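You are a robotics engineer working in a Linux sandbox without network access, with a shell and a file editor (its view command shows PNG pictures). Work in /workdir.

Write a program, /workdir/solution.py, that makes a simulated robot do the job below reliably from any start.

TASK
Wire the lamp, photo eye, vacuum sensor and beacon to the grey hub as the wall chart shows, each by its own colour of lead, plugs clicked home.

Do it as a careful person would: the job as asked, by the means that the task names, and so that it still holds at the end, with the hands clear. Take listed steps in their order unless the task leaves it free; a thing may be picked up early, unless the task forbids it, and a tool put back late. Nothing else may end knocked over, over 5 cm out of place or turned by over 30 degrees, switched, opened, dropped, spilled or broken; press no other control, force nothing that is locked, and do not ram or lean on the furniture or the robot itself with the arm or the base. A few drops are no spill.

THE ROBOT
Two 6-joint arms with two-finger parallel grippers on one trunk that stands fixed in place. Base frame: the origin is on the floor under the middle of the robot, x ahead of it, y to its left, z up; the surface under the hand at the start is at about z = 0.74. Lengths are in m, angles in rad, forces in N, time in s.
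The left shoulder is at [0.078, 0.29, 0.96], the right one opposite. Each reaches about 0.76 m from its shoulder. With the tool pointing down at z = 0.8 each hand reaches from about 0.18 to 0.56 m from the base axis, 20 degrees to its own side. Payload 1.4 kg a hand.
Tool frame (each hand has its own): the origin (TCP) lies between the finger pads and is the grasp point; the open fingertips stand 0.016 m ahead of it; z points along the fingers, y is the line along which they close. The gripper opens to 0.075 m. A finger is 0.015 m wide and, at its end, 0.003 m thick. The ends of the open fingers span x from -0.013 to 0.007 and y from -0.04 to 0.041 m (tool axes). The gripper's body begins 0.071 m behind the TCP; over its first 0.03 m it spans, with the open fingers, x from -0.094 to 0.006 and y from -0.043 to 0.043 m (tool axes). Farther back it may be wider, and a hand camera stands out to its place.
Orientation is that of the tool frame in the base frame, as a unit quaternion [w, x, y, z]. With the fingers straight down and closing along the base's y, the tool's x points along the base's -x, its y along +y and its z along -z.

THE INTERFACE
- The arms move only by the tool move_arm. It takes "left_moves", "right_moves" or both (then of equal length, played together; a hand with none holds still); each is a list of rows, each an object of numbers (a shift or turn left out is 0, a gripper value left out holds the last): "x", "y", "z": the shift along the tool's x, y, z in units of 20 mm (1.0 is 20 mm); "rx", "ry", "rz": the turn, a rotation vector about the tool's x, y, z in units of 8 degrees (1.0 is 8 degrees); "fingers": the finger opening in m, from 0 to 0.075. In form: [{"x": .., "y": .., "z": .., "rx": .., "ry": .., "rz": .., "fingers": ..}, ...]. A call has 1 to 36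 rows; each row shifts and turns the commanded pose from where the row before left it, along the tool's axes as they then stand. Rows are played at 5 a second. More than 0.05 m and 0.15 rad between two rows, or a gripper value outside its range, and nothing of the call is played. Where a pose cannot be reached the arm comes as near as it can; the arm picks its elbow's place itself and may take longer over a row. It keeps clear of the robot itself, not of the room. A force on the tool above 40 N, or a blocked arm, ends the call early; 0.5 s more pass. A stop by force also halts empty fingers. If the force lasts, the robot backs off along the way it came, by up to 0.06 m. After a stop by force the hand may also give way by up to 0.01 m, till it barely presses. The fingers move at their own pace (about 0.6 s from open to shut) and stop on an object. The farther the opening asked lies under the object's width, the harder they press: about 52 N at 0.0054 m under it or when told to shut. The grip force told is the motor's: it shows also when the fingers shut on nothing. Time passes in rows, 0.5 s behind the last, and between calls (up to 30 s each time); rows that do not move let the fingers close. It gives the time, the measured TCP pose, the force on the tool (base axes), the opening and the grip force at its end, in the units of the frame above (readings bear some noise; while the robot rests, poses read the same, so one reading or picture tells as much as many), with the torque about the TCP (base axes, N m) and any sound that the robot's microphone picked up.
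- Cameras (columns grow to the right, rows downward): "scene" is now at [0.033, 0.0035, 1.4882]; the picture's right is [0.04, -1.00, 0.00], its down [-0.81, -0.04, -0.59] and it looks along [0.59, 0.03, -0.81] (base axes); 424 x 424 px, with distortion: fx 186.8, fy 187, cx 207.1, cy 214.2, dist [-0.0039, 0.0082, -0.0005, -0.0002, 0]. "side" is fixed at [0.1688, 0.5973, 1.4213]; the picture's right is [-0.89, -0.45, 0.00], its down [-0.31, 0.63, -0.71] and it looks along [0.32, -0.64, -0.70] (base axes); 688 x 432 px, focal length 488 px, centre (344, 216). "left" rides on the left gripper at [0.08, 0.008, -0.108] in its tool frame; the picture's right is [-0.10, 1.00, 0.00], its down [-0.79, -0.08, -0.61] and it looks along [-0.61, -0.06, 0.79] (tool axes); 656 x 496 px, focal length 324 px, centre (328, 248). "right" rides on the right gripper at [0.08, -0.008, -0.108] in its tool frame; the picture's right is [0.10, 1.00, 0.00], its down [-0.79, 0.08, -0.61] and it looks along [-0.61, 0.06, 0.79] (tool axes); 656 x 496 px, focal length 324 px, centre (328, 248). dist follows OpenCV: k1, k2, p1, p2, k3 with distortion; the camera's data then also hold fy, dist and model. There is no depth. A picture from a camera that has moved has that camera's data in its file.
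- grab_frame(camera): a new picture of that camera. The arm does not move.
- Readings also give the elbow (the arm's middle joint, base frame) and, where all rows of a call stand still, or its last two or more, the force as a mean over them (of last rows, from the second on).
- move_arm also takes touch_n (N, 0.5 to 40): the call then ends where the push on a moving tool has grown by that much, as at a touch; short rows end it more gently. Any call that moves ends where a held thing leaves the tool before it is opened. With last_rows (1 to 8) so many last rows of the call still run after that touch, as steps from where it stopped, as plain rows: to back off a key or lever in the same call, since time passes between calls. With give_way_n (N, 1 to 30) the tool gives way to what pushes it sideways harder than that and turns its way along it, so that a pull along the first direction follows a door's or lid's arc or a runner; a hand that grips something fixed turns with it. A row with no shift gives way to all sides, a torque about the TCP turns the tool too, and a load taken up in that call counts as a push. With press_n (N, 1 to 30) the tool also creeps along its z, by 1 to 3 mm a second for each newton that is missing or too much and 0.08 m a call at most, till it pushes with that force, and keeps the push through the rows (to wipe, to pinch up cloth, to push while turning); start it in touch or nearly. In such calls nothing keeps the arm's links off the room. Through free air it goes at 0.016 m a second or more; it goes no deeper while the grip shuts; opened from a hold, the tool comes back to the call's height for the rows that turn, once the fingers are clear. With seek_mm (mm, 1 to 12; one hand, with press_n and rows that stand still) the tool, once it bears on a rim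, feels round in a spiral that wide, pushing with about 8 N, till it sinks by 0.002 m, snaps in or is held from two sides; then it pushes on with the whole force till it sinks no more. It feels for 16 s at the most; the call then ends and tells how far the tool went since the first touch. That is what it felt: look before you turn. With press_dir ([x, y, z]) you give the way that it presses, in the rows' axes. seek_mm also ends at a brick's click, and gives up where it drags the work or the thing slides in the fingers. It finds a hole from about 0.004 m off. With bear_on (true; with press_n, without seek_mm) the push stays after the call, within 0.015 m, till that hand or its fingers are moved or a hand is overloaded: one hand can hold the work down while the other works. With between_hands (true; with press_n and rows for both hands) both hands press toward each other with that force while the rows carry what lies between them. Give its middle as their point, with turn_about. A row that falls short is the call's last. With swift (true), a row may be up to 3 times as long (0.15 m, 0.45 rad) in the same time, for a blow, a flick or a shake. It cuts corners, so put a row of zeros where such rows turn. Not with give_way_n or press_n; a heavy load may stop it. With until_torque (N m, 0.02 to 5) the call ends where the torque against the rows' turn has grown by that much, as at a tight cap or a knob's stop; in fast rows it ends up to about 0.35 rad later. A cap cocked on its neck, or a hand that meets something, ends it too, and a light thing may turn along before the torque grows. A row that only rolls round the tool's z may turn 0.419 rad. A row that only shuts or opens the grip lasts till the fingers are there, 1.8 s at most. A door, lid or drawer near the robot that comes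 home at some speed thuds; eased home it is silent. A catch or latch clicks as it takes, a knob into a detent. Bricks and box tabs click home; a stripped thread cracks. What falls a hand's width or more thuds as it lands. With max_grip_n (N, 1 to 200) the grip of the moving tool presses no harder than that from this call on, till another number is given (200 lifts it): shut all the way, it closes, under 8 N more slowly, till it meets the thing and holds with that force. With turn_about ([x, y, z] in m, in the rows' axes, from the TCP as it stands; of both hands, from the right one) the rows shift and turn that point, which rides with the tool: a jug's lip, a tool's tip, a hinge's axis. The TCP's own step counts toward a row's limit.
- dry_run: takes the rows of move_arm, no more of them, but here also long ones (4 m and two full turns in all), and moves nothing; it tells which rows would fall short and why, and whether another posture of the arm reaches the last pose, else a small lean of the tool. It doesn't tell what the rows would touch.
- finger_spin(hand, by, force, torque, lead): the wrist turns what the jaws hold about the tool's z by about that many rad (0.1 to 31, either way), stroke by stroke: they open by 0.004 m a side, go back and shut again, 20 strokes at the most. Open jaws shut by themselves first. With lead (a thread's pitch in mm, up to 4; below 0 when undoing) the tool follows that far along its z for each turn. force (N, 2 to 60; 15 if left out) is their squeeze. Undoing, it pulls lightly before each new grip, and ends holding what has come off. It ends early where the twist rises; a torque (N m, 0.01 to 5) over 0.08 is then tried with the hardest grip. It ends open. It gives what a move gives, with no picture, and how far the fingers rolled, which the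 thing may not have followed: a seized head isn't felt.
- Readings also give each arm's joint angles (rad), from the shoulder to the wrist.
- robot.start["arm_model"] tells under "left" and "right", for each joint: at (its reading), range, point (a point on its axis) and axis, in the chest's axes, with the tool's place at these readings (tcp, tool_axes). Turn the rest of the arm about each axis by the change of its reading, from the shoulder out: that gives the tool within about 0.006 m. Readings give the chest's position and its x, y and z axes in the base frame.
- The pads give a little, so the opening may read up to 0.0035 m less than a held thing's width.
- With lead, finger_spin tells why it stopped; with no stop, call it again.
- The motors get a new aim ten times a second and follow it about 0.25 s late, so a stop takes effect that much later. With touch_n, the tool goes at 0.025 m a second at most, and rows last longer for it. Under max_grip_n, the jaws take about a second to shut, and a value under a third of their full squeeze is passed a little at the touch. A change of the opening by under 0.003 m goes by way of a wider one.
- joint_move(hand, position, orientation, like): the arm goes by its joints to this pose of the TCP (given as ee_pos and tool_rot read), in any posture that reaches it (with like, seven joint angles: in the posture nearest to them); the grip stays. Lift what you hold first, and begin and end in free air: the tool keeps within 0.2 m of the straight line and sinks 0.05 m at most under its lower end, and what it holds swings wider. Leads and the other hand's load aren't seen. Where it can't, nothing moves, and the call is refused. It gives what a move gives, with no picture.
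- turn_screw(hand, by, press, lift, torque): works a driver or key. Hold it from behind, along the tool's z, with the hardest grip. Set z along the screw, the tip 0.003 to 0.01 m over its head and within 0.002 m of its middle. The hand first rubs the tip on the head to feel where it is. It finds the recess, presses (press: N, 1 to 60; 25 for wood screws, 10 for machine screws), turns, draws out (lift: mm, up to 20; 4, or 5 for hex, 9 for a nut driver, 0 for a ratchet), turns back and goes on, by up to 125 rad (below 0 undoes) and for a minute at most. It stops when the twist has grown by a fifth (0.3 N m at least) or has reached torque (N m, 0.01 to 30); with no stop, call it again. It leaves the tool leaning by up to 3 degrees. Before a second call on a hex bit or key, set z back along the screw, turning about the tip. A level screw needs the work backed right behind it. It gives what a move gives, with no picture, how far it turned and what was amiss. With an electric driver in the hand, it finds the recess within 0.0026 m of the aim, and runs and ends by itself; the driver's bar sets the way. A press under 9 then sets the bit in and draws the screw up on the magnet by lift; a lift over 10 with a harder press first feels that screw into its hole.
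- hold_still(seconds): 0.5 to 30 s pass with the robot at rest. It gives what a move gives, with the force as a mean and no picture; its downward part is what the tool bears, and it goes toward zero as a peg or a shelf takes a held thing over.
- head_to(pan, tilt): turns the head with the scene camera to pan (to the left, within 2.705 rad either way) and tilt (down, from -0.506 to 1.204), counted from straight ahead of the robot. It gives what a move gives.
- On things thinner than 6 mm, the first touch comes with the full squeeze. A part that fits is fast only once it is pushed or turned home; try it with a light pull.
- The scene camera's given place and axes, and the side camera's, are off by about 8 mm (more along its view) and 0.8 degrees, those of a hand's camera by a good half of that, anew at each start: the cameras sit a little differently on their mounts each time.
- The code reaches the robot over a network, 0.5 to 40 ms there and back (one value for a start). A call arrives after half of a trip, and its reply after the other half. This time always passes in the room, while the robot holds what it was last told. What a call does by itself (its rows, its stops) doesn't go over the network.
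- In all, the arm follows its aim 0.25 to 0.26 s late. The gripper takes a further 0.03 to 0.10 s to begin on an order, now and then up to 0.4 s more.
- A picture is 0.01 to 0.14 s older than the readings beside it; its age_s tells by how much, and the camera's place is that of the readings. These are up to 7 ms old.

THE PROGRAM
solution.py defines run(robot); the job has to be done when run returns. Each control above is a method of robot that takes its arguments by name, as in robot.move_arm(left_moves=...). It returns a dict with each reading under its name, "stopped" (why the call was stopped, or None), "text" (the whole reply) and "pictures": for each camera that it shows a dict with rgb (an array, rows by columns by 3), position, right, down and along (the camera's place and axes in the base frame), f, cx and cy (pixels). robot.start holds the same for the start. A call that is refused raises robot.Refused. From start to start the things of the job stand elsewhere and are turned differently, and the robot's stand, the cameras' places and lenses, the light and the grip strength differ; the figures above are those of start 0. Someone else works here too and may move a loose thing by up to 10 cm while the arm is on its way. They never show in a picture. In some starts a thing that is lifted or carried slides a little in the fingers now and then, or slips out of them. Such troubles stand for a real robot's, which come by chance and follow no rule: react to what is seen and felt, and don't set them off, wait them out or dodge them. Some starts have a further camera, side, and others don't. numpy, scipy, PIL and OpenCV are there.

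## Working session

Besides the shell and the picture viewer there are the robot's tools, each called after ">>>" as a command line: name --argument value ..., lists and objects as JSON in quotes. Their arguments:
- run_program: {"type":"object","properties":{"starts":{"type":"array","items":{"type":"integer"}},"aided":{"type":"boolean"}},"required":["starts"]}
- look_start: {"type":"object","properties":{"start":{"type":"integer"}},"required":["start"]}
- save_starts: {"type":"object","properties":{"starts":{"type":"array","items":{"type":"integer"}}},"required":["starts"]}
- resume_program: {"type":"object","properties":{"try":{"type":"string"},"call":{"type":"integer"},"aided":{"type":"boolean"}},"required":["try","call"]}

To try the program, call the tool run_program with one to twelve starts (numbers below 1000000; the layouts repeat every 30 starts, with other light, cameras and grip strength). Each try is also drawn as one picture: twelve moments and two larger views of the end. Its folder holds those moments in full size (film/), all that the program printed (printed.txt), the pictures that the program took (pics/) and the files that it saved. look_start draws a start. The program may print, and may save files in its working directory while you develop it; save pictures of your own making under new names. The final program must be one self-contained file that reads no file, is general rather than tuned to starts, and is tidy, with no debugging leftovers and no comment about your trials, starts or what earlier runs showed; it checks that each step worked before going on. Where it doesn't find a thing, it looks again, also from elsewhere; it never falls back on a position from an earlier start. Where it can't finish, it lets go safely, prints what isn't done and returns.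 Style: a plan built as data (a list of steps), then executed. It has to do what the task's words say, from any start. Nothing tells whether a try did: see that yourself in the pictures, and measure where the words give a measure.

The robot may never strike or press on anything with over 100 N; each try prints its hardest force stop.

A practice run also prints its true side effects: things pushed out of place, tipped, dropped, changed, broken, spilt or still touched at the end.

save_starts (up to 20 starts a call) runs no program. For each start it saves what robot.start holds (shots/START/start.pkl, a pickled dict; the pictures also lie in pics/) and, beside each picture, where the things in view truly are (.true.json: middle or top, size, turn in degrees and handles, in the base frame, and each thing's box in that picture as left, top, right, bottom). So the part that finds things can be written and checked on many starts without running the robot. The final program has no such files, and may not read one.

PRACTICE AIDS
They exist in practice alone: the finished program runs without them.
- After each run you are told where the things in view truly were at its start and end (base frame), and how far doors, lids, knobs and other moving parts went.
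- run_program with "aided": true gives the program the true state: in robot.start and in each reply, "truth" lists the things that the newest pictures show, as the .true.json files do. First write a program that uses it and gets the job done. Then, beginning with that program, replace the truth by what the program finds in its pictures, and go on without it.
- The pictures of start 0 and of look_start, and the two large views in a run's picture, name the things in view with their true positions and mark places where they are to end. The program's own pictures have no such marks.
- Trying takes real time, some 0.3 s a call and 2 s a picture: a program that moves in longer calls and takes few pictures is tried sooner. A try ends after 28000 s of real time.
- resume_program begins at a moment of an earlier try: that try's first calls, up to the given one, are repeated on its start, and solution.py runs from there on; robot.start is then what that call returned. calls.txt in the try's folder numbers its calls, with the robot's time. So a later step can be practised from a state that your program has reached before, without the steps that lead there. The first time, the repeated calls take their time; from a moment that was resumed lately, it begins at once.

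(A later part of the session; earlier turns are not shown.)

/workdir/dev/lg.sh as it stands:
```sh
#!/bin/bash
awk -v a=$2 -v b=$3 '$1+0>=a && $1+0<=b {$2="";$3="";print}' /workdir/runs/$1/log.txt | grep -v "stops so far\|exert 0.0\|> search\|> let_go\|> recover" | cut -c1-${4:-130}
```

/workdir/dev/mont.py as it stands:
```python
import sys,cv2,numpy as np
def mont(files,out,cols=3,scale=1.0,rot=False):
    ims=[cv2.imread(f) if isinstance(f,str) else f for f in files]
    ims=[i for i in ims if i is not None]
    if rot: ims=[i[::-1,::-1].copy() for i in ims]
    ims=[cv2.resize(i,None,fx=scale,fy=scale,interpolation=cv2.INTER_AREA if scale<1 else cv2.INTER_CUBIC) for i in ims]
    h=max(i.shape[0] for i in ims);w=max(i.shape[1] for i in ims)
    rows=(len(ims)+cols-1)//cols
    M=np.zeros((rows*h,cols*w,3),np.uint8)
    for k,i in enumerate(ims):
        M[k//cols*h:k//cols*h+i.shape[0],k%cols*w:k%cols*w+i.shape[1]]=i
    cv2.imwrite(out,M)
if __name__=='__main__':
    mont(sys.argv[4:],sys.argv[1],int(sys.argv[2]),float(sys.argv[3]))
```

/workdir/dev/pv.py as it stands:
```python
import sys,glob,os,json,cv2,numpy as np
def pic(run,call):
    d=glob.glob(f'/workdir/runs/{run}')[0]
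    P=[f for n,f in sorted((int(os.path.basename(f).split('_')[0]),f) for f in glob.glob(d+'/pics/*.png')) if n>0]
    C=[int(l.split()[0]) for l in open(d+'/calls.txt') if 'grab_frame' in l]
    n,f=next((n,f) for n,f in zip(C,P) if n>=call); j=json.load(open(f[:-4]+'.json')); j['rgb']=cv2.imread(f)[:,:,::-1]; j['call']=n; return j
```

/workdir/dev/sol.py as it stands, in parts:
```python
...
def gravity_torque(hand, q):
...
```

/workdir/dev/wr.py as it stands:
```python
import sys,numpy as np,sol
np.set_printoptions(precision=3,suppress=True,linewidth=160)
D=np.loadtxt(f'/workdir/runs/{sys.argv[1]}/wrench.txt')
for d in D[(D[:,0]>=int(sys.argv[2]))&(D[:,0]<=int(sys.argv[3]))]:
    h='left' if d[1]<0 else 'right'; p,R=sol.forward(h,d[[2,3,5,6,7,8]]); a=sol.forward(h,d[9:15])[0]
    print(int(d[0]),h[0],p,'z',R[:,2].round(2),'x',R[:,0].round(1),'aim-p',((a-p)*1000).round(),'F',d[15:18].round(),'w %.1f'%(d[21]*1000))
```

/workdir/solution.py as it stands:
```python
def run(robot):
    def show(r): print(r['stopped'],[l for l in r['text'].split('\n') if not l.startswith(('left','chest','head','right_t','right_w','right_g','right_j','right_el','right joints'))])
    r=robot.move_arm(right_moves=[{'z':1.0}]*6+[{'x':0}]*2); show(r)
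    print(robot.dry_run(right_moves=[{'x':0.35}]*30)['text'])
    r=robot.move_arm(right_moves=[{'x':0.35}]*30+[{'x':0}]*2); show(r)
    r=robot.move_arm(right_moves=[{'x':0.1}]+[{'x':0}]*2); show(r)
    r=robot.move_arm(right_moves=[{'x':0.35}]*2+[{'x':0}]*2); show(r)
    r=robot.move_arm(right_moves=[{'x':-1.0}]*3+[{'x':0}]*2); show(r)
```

```bash
cd /workdir/dev; python3 wr.py 013_start10 149 151; grep -h "^ 14[5-8] .*\(fit\|grasp\)\|^ 45[4-7] .*\(fit\|grasp\)\|^ 55[5-8] .*\(fit\|grasp\)" ../runs/013_start10/log.txt | cut -c1-120; python3 wr.py 013_start10 459 461; python3 wr.py 013_start10 560 562;  python3 wr.py 013_start0 510 512; python3 wr.py 013_start13 463 465; cat show.py; python3 - <<'E'
from pv import *
L=[('013_start10',148),('013_start10',457),('013_start10',558),('013_start0',508),('013_start13',461),('013_start0',594)]
ims=[pic(*l)['rgb'][120:420,150:510,::-1] for l in L]
cv2.imwrite('/tmp/m.png',np.vstack([np.hstack(ims[:3]),np.hstack(ims[3:])]))
E
```

```text
149 r [ 0.471 -0.006  0.778] z [-0.23  0.53 -0.81] x [-0.1 -0.8 -0.5] aim-p [  2.   6. -16.] F [ 4. -1.  7.] w 27.0
150 r [ 0.471 -0.006  0.778] z [-0.23  0.54 -0.81] x [-0.1 -0.8 -0.5] aim-p [  4.  10. -28.] F [-1. -5.  8.] w 27.0
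151 r [ 0.471 -0.005  0.778] z [-0.23  0.54 -0.81] x [-0.1 -0.8 -0.5] aim-p [-1.  0. -1.] F [1. 0. 0.] w 26.6
 145   238   242      fit share 1.00 moved [ 0.5  1.1 -0.2] err [ 3. 26. -2.] tilt 90/90 
 145   238   242      grasp right cost 2.7 s 17.5 open 27 a 125 roll -8 [0.467 0.067 0.745]
 148   242   245      fit share 0.83 moved [ 2.5  0.1 -0.7] err [ 6. 26. -3.] tilt 90/90 
 454   681   777      fit share 1.00 moved [-1.6 -1.5  0.1] err [-2. 29. -1.] tilt 91/90 
 454   681   777      grasp left cost 5.5 s -6.0 open 27 a 60 roll 0 [0.605 0.119 0.746]
 457   684   781      fit share 1.00 moved [-0.4 -0.8 -1.1] err [-2. 28. -2.] tilt 91/90 
 555   816   991      fit share 1.00 moved [ 1.5  0.2 -0.4] err [ 0. 29. -3.] tilt 91/90 
 555   816   991      grasp left cost 1.7 s 17.5 open 27 a 98 roll -16 [0.625 0.106 0.744]
 558   819   994      fit share 0.85 moved [ 1.5  0.2 -2.1] err [ 2. 29. -5.] tilt 92/90 
459 l [0.583 0.074 0.772] z [ 0.44  0.31 -0.84] x [0.6 0.6 0.5] aim-p [-0. -0.  4.] F [ 3. -2. -2.] w 26.6
460 l [0.581 0.076 0.775] z [ 0.43  0.32 -0.84] x [0.6 0.6 0.5] aim-p [ 4. -4. 11.] F [-3.  3. -0.] w 26.6
461 l [0.587 0.071 0.785] z [ 0.45  0.31 -0.84] x [0.6 0.6 0.5] aim-p [ 2. -3.  8.] F [-4.  2.  0.] w 26.6
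560 l [0.627 0.094 0.779] z [ 0.25 -0.23 -0.94] x [ 0.4  0.9 -0.1] aim-p [1. 0. 8.] F [ 1. -1. -1.] w 27.0
561 l [0.627 0.094 0.778] z [ 0.25 -0.23 -0.94] x [ 0.4  0.9 -0.1] aim-p [0. 1. 9.] F [ 4. -1. -0.] w 27.0
562 l [0.634 0.09  0.772] z [ 0.28 -0.24 -0.93] x [ 0.4  0.9 -0.1] aim-p [-3.  1. -6.] F [-4.  2. -0.] w 27.0
510 l [0.528 0.056 0.773] z [-0.02 -0.11 -0.99] x [ 0.5  0.9 -0.1] aim-p [ -5.   3. -14.] F [ 3. -0.  4.] w 26.6
511 l [0.53  0.057 0.796] z [-0.02 -0.11 -0.99] x [ 0.5  0.9 -0.1] aim-p [-1.  2.  2.] F [ 4. -2.  0.] w 26.6
512 l [0.531 0.058 0.853] z [-0.   -0.12 -0.99] x [ 0.5  0.9 -0.1] aim-p [-3.  2. -5.] F [-2.  2.  0.] w 26.6
463 l [ 0.361 -0.054  0.776] z [-0.12 -0.04 -0.99] x [-0.  1. -0.] aim-p [-6.  5. -3.] F [1. 2. 1.] w 20.9
464 l [ 0.361 -0.054  0.776] z [-0.12 -0.04 -0.99] x [-0.  1. -0.] aim-p [-7.  6. -3.] F [ 1. -1.  0.] w 20.7
465 l [ 0.362 -0.053  0.777] z [-0.12 -0.04 -0.99] x [-0.  1. -0.] aim-p [-8.  7. -3.] F [ 2. -1.  0.] w 20.7
import sys,glob,cv2,os
sys.path.insert(0,'/workdir/dev')
from mont import mont
# show.py RUN cols scale call...   (dNN = debug crop, fNN = film frame, sNN = saved side picture)
d=glob.glob(f'/workdir/runs/{sys.argv[1]}')[0]; ims=[]
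P=[f for n,f in sorted((int(os.path.basename(f).split('_')[0]),f) for f in glob.glob(d+'/pics/*.png')) if n>0]
C=[int(l.split()[0]) for l in open(d+'/calls.txt') if 'grab_frame' in l]
for a in sys.argv[4:]:
    if a[0]=='d': f=next(f for f in sorted(glob.glob(d+'/d[0-9]*')) if int(os.path.basename(f)[1:5])>=int(a[1:])); t=''
    elif a[0]=='f': f=sorted(glob.glob(d+'/film/*'))[int(a[1:])]; t=os.path.basename(f)
    elif a[0] in 'sc': n,f=next((n,f) for n,f in zip(C,P) if n>=int(a[1:]) and {'s':'side','c':'scene'}[a[0]] in f); t='%d'%n
    else: n,f=next((n,f) for n,f in zip(C,P) if n>=int(a)); t='%d %s'%(n,f.split('_')[-1][:-4])
    im=cv2.imread(f); cv2.putText(im,t,(5,22),0,.7,(255,0,255),2); ims.append(im)
mont(ims,'/tmp/m.png',int(sys.argv[2]),float(sys.argv[3]))
```

View /tmp/m.png

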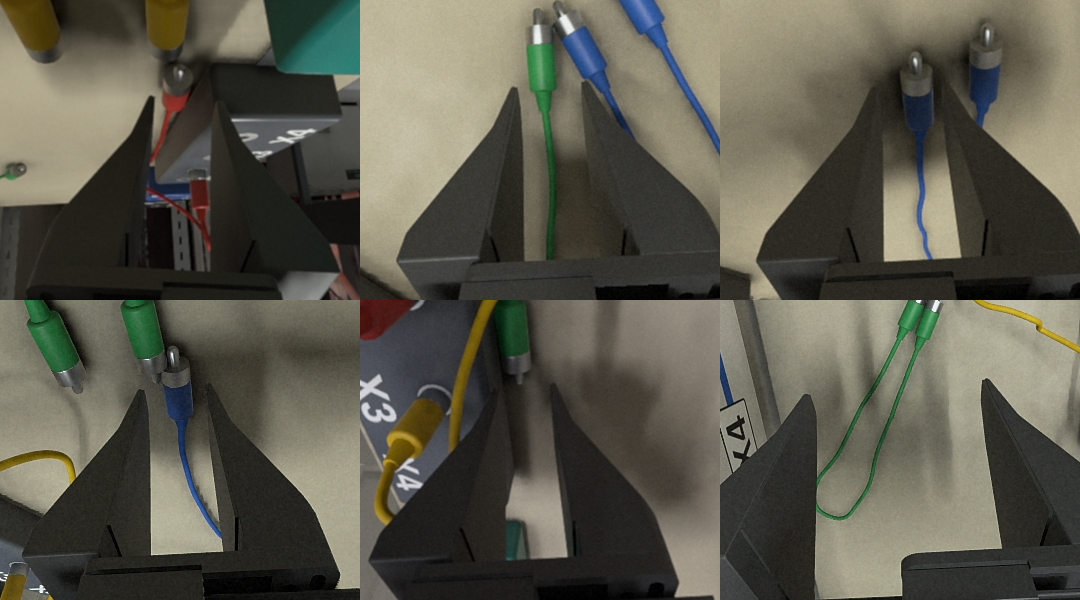

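```bash
cd /workdir && cat > dev/w2.py <<'E'
import numpy as np,sol,cv2,sys
np.set_printoptions(precision=1,suppress=True,linewidth=160)
runs=['013_start0','013_start10','013_start13']
im=np.full((6*170,6*190,3),255,np.uint8); k=0
for run in runs:
  D=np.loadtxt(f'/workdir/runs/{run}/wrench.txt')
  for hand,side in sol.SIDE.items():
    d=D[(D[:,1]==side)&(D[:,0]<760)]; q=d[:,[2,3,5,6,7,8]]; aim=d[:,9:15]
    e=(aim-q)[1:]*1000; dq=np.diff(q,axis=0)*1000; tg=sol.gravity_torque(hand,q)[1:]
    for j in range(6):
        ox,oy=j*190+95,k*170+85; cv2.line(im,(ox-90,oy),(ox+90,oy),(200,200,200)); cv2.line(im,(ox,oy-80),(ox,oy+80),(200,200,200))
        for a,b in zip(dq[:,j],e[:,j]):
            if abs(b)<28: cv2.circle(im,(int(ox+np.clip(13*np.arcsinh(a/2),-90,90)+np.random.randn()),int(oy-3*b)),0,(160,0,0),-1)
    k+=1
cv2.imwrite('/tmp/m.png',im)
E
cd dev; python3 w2.py
```

```text
(no output)
```

View /tmp/m.png

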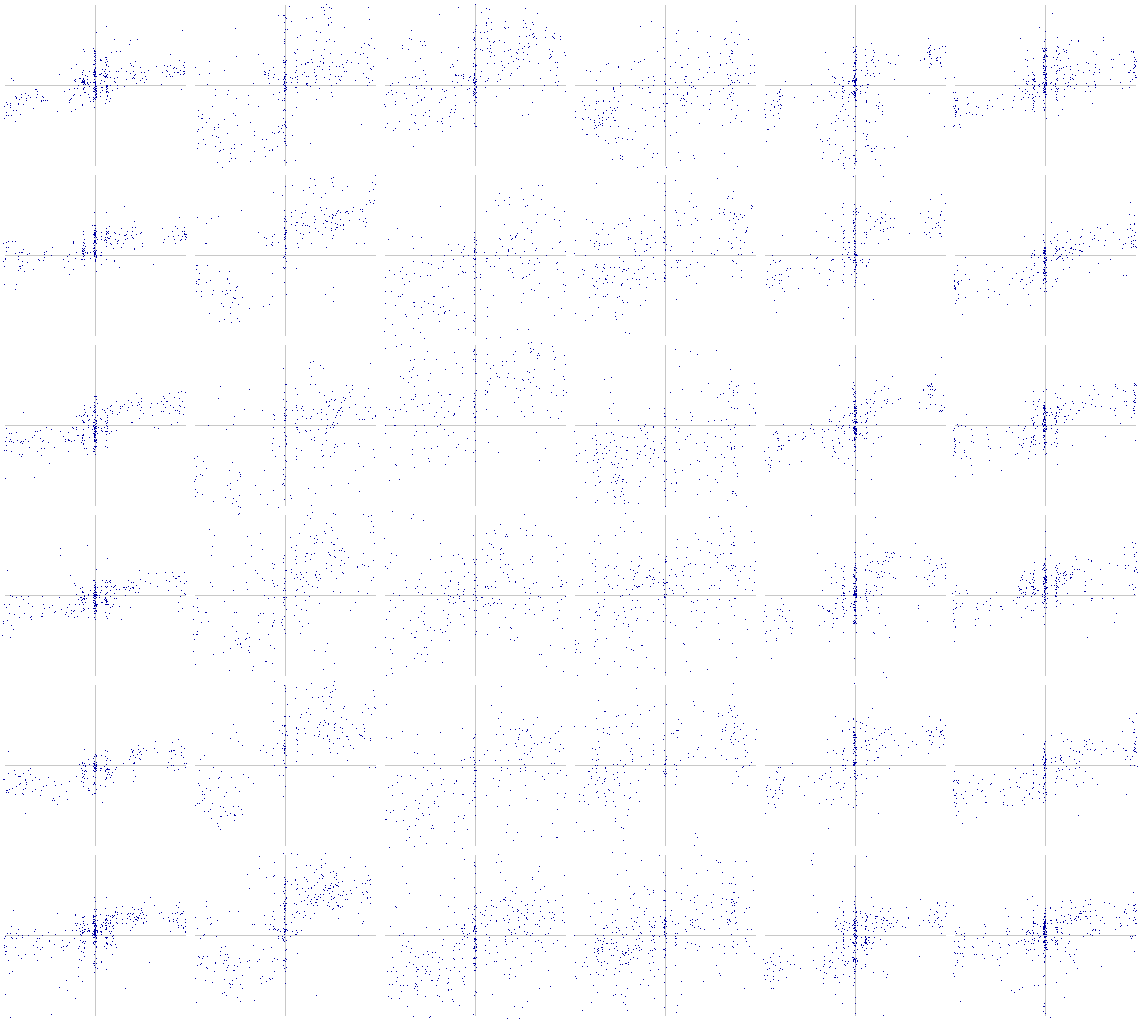

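```bash
cd /workdir && cat > dev/w2.py <<'E'
import numpy as np,sol,cv2,sys
np.set_printoptions(precision=1,suppress=True,linewidth=160)
runs=['013_start0','013_start1','013_start10','013_start13']
ALL=[[] for _ in range(6)]
for run in runs:
  D=np.loadtxt(f'/workdir/runs/{run}/wrench.txt')
  for hand,side in sol.SIDE.items():
    d=D[(D[:,1]==side)&((D[:,0]<630)|(run!='013_start1'))]; q=d[:,[2,3,5,6,7,8]]; aim=d[:,9:15]
    e=(aim-q)*1000; dq=np.diff(q,axis=0,prepend=q[:1])*1000; tg=sol.gravity_torque(hand,q); free=abs(d[:,17])<3.5
    out=[]
    for j in range(6):
        rev=[];same=[];last=None
        for i in range(len(d)):
            if abs(dq[i,j])>3.5:
                if last is not None and free[i] and free[last] and np.abs(q[i]-q[last]).max()<0.15:
                    if dq[i,j]*dq[last,j]<0: rev.append((e[i,j]-e[last,j])*np.sign(dq[i,j])/2); ALL[j].append((abs(tg[i,j]),rev[-1]))
                    else: same.append(e[i,j]-e[last,j])
                last=i
        out.append('%4.1f[%4.1f %4.1f]s%3.1f'%(*np.percentile(rev or [0],[50,20,80]),1.5*np.median(np.abs(same or [0]))))
    print(run[4:],hand[0],*out)
for j in (1,2,3): a=np.array(ALL[j]); print(j,np.percentile(a[:,0],[10,50,90]),np.polyfit(*a.T,1))
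E
cd dev; python3 w2.py
```

```text
start0 l  4.8[ 2.8  7.2]s1.8  9.5[ 0.9 13.1]s6.1  4.7[ 1.6  9.1]s7.7  5.2[ 2.0 16.3]s8.5  3.7[ 1.0  5.7]s6.4  1.7[-0.3  5.3]s4.7
start0 r  0.6[-0.9  2.0]s2.5 12.8[12.5 13.2]s6.0  5.8[ 1.9  9.7]s9.2  4.2[ 1.6  7.5]s7.2  3.7[ 3.0  4.5]s5.9  4.0[ 1.5  4.7]s4.2
start1 l  3.5[ 2.5  4.2]s2.8 13.8[10.7 15.4]s3.6  6.7[ 5.2  8.5]s7.9  5.0[ 2.0  7.9]s6.4 -1.7[-1.7 -1.7]s4.2  6.7[ 5.4  7.3]s5.3
start1 r  1.1[-1.5  4.0]s2.0 13.3[11.3 15.9]s6.7  3.7[-0.6  8.1]s8.6  2.1[-1.1  6.0]s8.8  2.3[-2.9  6.1]s7.3  4.7[ 1.9  6.7]s5.6
start10 l  4.1[ 3.3  5.8]s2.9 11.9[ 1.2 17.6]s6.7  5.2[-0.5  8.8]s10.3  3.9[-2.3  7.0]s9.5  2.6[ 0.6  5.8]s7.9  5.5[ 3.6  9.1]s3.4
start10 r  2.2[ 0.9  4.5]s3.1 -0.0[-8.4  8.8]s7.8  2.7[-7.1  9.6]s15.2 -1.4[-5.8  3.9]s14.6  0.5[-4.4  2.8]s4.4  1.9[-2.4  3.9]s4.5
start13 l  5.1[ 3.6  5.2]s2.1 11.3[ 6.1 14.9]s4.4  5.4[ 0.7 11.5]s7.9  3.3[ 0.1  6.7]s7.9  4.0[ 3.9  4.0]s4.8  5.1[-1.7  6.8]s3.8
start13 r  3.8[ 2.4  5.8]s3.0 10.0[ 6.5 12.4]s5.9  8.1[ 4.2 11.6]s7.1  5.5[ 3.0  8.8]s6.3  3.3[-0.2 18.6]s5.4  4.6[ 2.7  6.2]s3.6
1 [ 5.4  8.5 13. ] [-0.6 13.4]
2 [4.  4.7 5.4] [-0.7  8. ]
3 [0.  0.2 0.6] [-1.4  4.3]
```

```bash
cd /workdir && grep -l "seek_mm" runs/*/solution.py; grep -h "seek_mm" runs/*/solution.py | sort | uniq -c | cut -c1-220; grep -h -i "felt\|first touch\|spiral\|sank" runs/0*/printed.txt runs/0*/log.txt | cut -c1-330 | head -20
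```

```text
runs/009_start0/solution.py
      1     h.last=robot.move_arm(left_moves=[{'x':0.0}]*4,press_n=14,seek_mm=5,press_dir=[float(x) for x in R.T@-UP]); brief(h,k,'seek')
seek t 66.8 tcp [0.329  0.0571 0.7984] F [3.2, 1.0, 10.7] [-0.2, 2.97, 8.59] w 0.0128 | None | ['the left tool went since the first touch: [0.0026, 0.0042, -0.0043]'] ["left joints allow a turn about the tool's z of", 'the left tool went since the first touch']
```

```bash
cd /workdir && grep -h "trying again" runs/013*/log.txt | sed 's/^[a-z]* lead: //; s/\(red\|yellow\|green\|blue\|left\|right\) //g; s/row [0-9]*//' | cut -c1-70 | sort | uniq -c | sort -rn; grep -h TEXT runs/01[0-3]*/log.txt | sed 's/.*TEXT//' | sed 's/[0-9]\+/N/g' | cut -c1-150 | sort | uniq -c | sort -rn | head; dev/lg.sh 013_start10 585 612 110; dev/lg.sh 013_start1 2470 2500 110;
```

```text
    146 the hand is held back; trying again
     83 the lead offers no hold; trying again
      8 the fingers did not close on the plug alone; trying again
      5 the plug is no longer where it was; trying again
      5 the fingers have come down on something; trying again
      4 the plug does not click home in X3; trying again
      3 the plug has turned in the fingers; trying again
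      3 the plug does not click home in eye; trying again
      3 the camera does not make out the offeplug; trying again
      2 the plug does not click home in X2; trying again
      2 stopped in  (hand): the held thing the tool; the commanded pose is now
      2 stopped in  (hand): the force on the tool passed its limit at 40 N (th
      1 the plug has slid in the fingers; trying again
      1 stopped in  (hand): the force on the tool passed its limit at 46 N (th
   1022  ['stops so far: N, the hardest at N N']
     34  ['heard: snap']
      5  ['heard: snap', 'stops so far: N, the hardest at N N']
      2  ['stops so far: N, the hardest at N N', 'stopped in row N (right hand): the force on the tool passed its limit at N N (the readings are from after th
      2  ['heard: pop']
      1  ['stops so far: N, the hardest at N N', 'stopped in row N (left hand): the force on the tool passed its limit at N N (the readings are from after the
      1  ['stopped in row N (left hand): the held thing left the tool; the commanded pose is now the measured one']
      1  ['heard: thud', 'stops so far: N, the hardest at N N', 'stopped in row N (left hand): the held thing left the tool; the commanded pose is now the mea
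586   fit share 0.92 moved [ -1.2 -12.5 -0.1] err [ 3. 20. -3.] tilt 50/48
590   grip right w 12.9 F [-2.5 -1. 0.5] at [0.541 0.055 0.913] z [ 0. 0.91 -0.42]
593   > seat right X4 .
596   fit share 0.78 moved [-0.2 0.1 0.8] err [ 5. 21. -6.] tilt 24/0 SLID
596   held right a -7.8 s -13.2 off 3.4 w 12.9
597   > seat right X4 .
600   fit share 1.00 moved [-0. -0.9 -0.6] err [ 3. 18. 0.] tilt 19/24 SLID
600   held right a 11.3 s -4.5 off 4.4 w 12.9
601   > seat right X4 .
604   fit share 1.00 moved [ 0.3 0.4 -0.6] err [ 2. 20. 0.] tilt 1/4
604   held right a 11.8 s -5.1 off 5.0 w 12.9
610   fit share 1.00 moved [ 0.3 0.6 -0.6] err [ 2. 19. 0.] tilt 1/6
610   held right a 11.7 s -5.1 off 5.1 w 12.9
2472   fit share 0.58 moved [-2.4 -1.3 -0.5] err [-17. -0. -2.] tilt 69/71
2479   grip right w 13.2 F [ 0.4 1.1 -0.1] at [ 0.315 -0.163 0.913] z [ 0.66 0.13 -0.74]
2482   > seat right beacon .
2485   fit share 0.95 moved [ 1.3 -0.1 0.2] err [-20. 2. 8.] tilt 7/1 SLID
2485   held right a -36.2 s 8.6 off 3.6 w 13.0
2488   fit share 0.94 moved [-0.1 -0.2 -1.3] err [-20. 2. 6.] tilt 5/5 SLID
2488   held right a -30.2 s 7.3 off 1.9 w 13.0
2495   exert -11.0 F [2.5 0.1 6.3] pin [-3.8 -0.3 12.6] tilt 0.8
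2496   exert -20.0 F [ 1.6 0.1 11.1] pin [-2.4 -0.2 10.6] tilt 0.3
2500   fit share 0.94 moved [-0. -0. 0.1] err [-21. 2. 7.] tilt 0/0
2500   held right a -29.8 s 7.4 off 1.8 w 13.0
```

```bash
cd /workdir && python3 dev/show.py 013_start10 3 0.8 d596 d600 d604 && cp /tmp/m.png /tmp/a.png && python3 dev/show.py 013_start1 3 0.8 d243 d457 d460 d2485 d2488 d2500 && python3 - <<'E'
import cv2,numpy as np
cv2.imwrite('/tmp/m.png',np.vstack([cv2.imread('/tmp/a.png'),cv2.imread('/tmp/m.png')]))
E
grep -h -B3 -A1 "thud" runs/013*/log.txt | cut -c1-140;  dev/lg.sh 013_start0 606 616 110; cd dev; python3 wr.py 013_start0 610 616
```

```text
2240  3872  9709      TEXT ['stops so far: 1, the hardest at 40 N']
2241  3872  9710      fit share 0.44 moved [-0.8  0.1  0.5] err [-16.   3.  -3.] tilt 81/85 
2241  3872  9710      held left a 124.7 s 21.1 off 6.2 w 12.2
2242  3875  9722      TEXT ['heard: thud', 'stops so far: 1, the hardest at 40 N', 'stopped in row 11 (left hand): the held thing left the t
blue lead: stopped in row 11 (left hand): the held thing left the tool; the commanded pose is now the measured one; trying again
609   grip left w 4.8 F [-0.5 0.6 2.6] at [0.5 0.127 0.759] z [ 0.01 -0. -1. ]
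615   TEXT ['stopped in row 4 (left hand): the held thing left the tool; the commanded pose is now the measure
610 l [0.5   0.125 0.804] z [ 0.01  0.03 -1.  ] x [-0.5 -0.9 -0. ] aim-p [ 3. -2. 14.] F [-1.  0. -1.] w 4.8
611 l [0.497 0.1   0.812] z [ 0.02  0.02 -1.  ] x [-0.5 -0.9 -0. ] aim-p [ 1. -1.  7.] F [ 1. -1.  0.] w 4.8
612 l [0.496 0.075 0.821] z [ 0.04  0.01 -1.  ] x [-0.5 -0.9 -0. ] aim-p [-3. -1. -3.] F [-2.  0. -2.] w 4.8
613 l [0.49 0.05 0.82] z [ 0.04  0.01 -1.  ] x [-0.5 -0.9 -0. ] aim-p [-2. -0. -1.] F [-4.  2.  1.] w 4.8
614 l [0.484 0.026 0.821] z [ 0.04  0.01 -1.  ] x [-0.5 -0.9 -0. ] aim-p [-0.  0. -2.] F [-5.  3. -2.] w 4.8
615 l [0.486 0.026 0.799] z [ 0.04  0.01 -1.  ] x [-0.5 -0.9 -0. ] aim-p [ -1.  -0. -34.] F [-1.  0. -1.] w 0.0
616 l [0.486 0.026 0.799] z [ 0.04  0.01 -1.  ] x [-0.5 -0.9 -0. ] aim-p [0. 0. 0.] F [-0.  0. -0.] w 30.1
```

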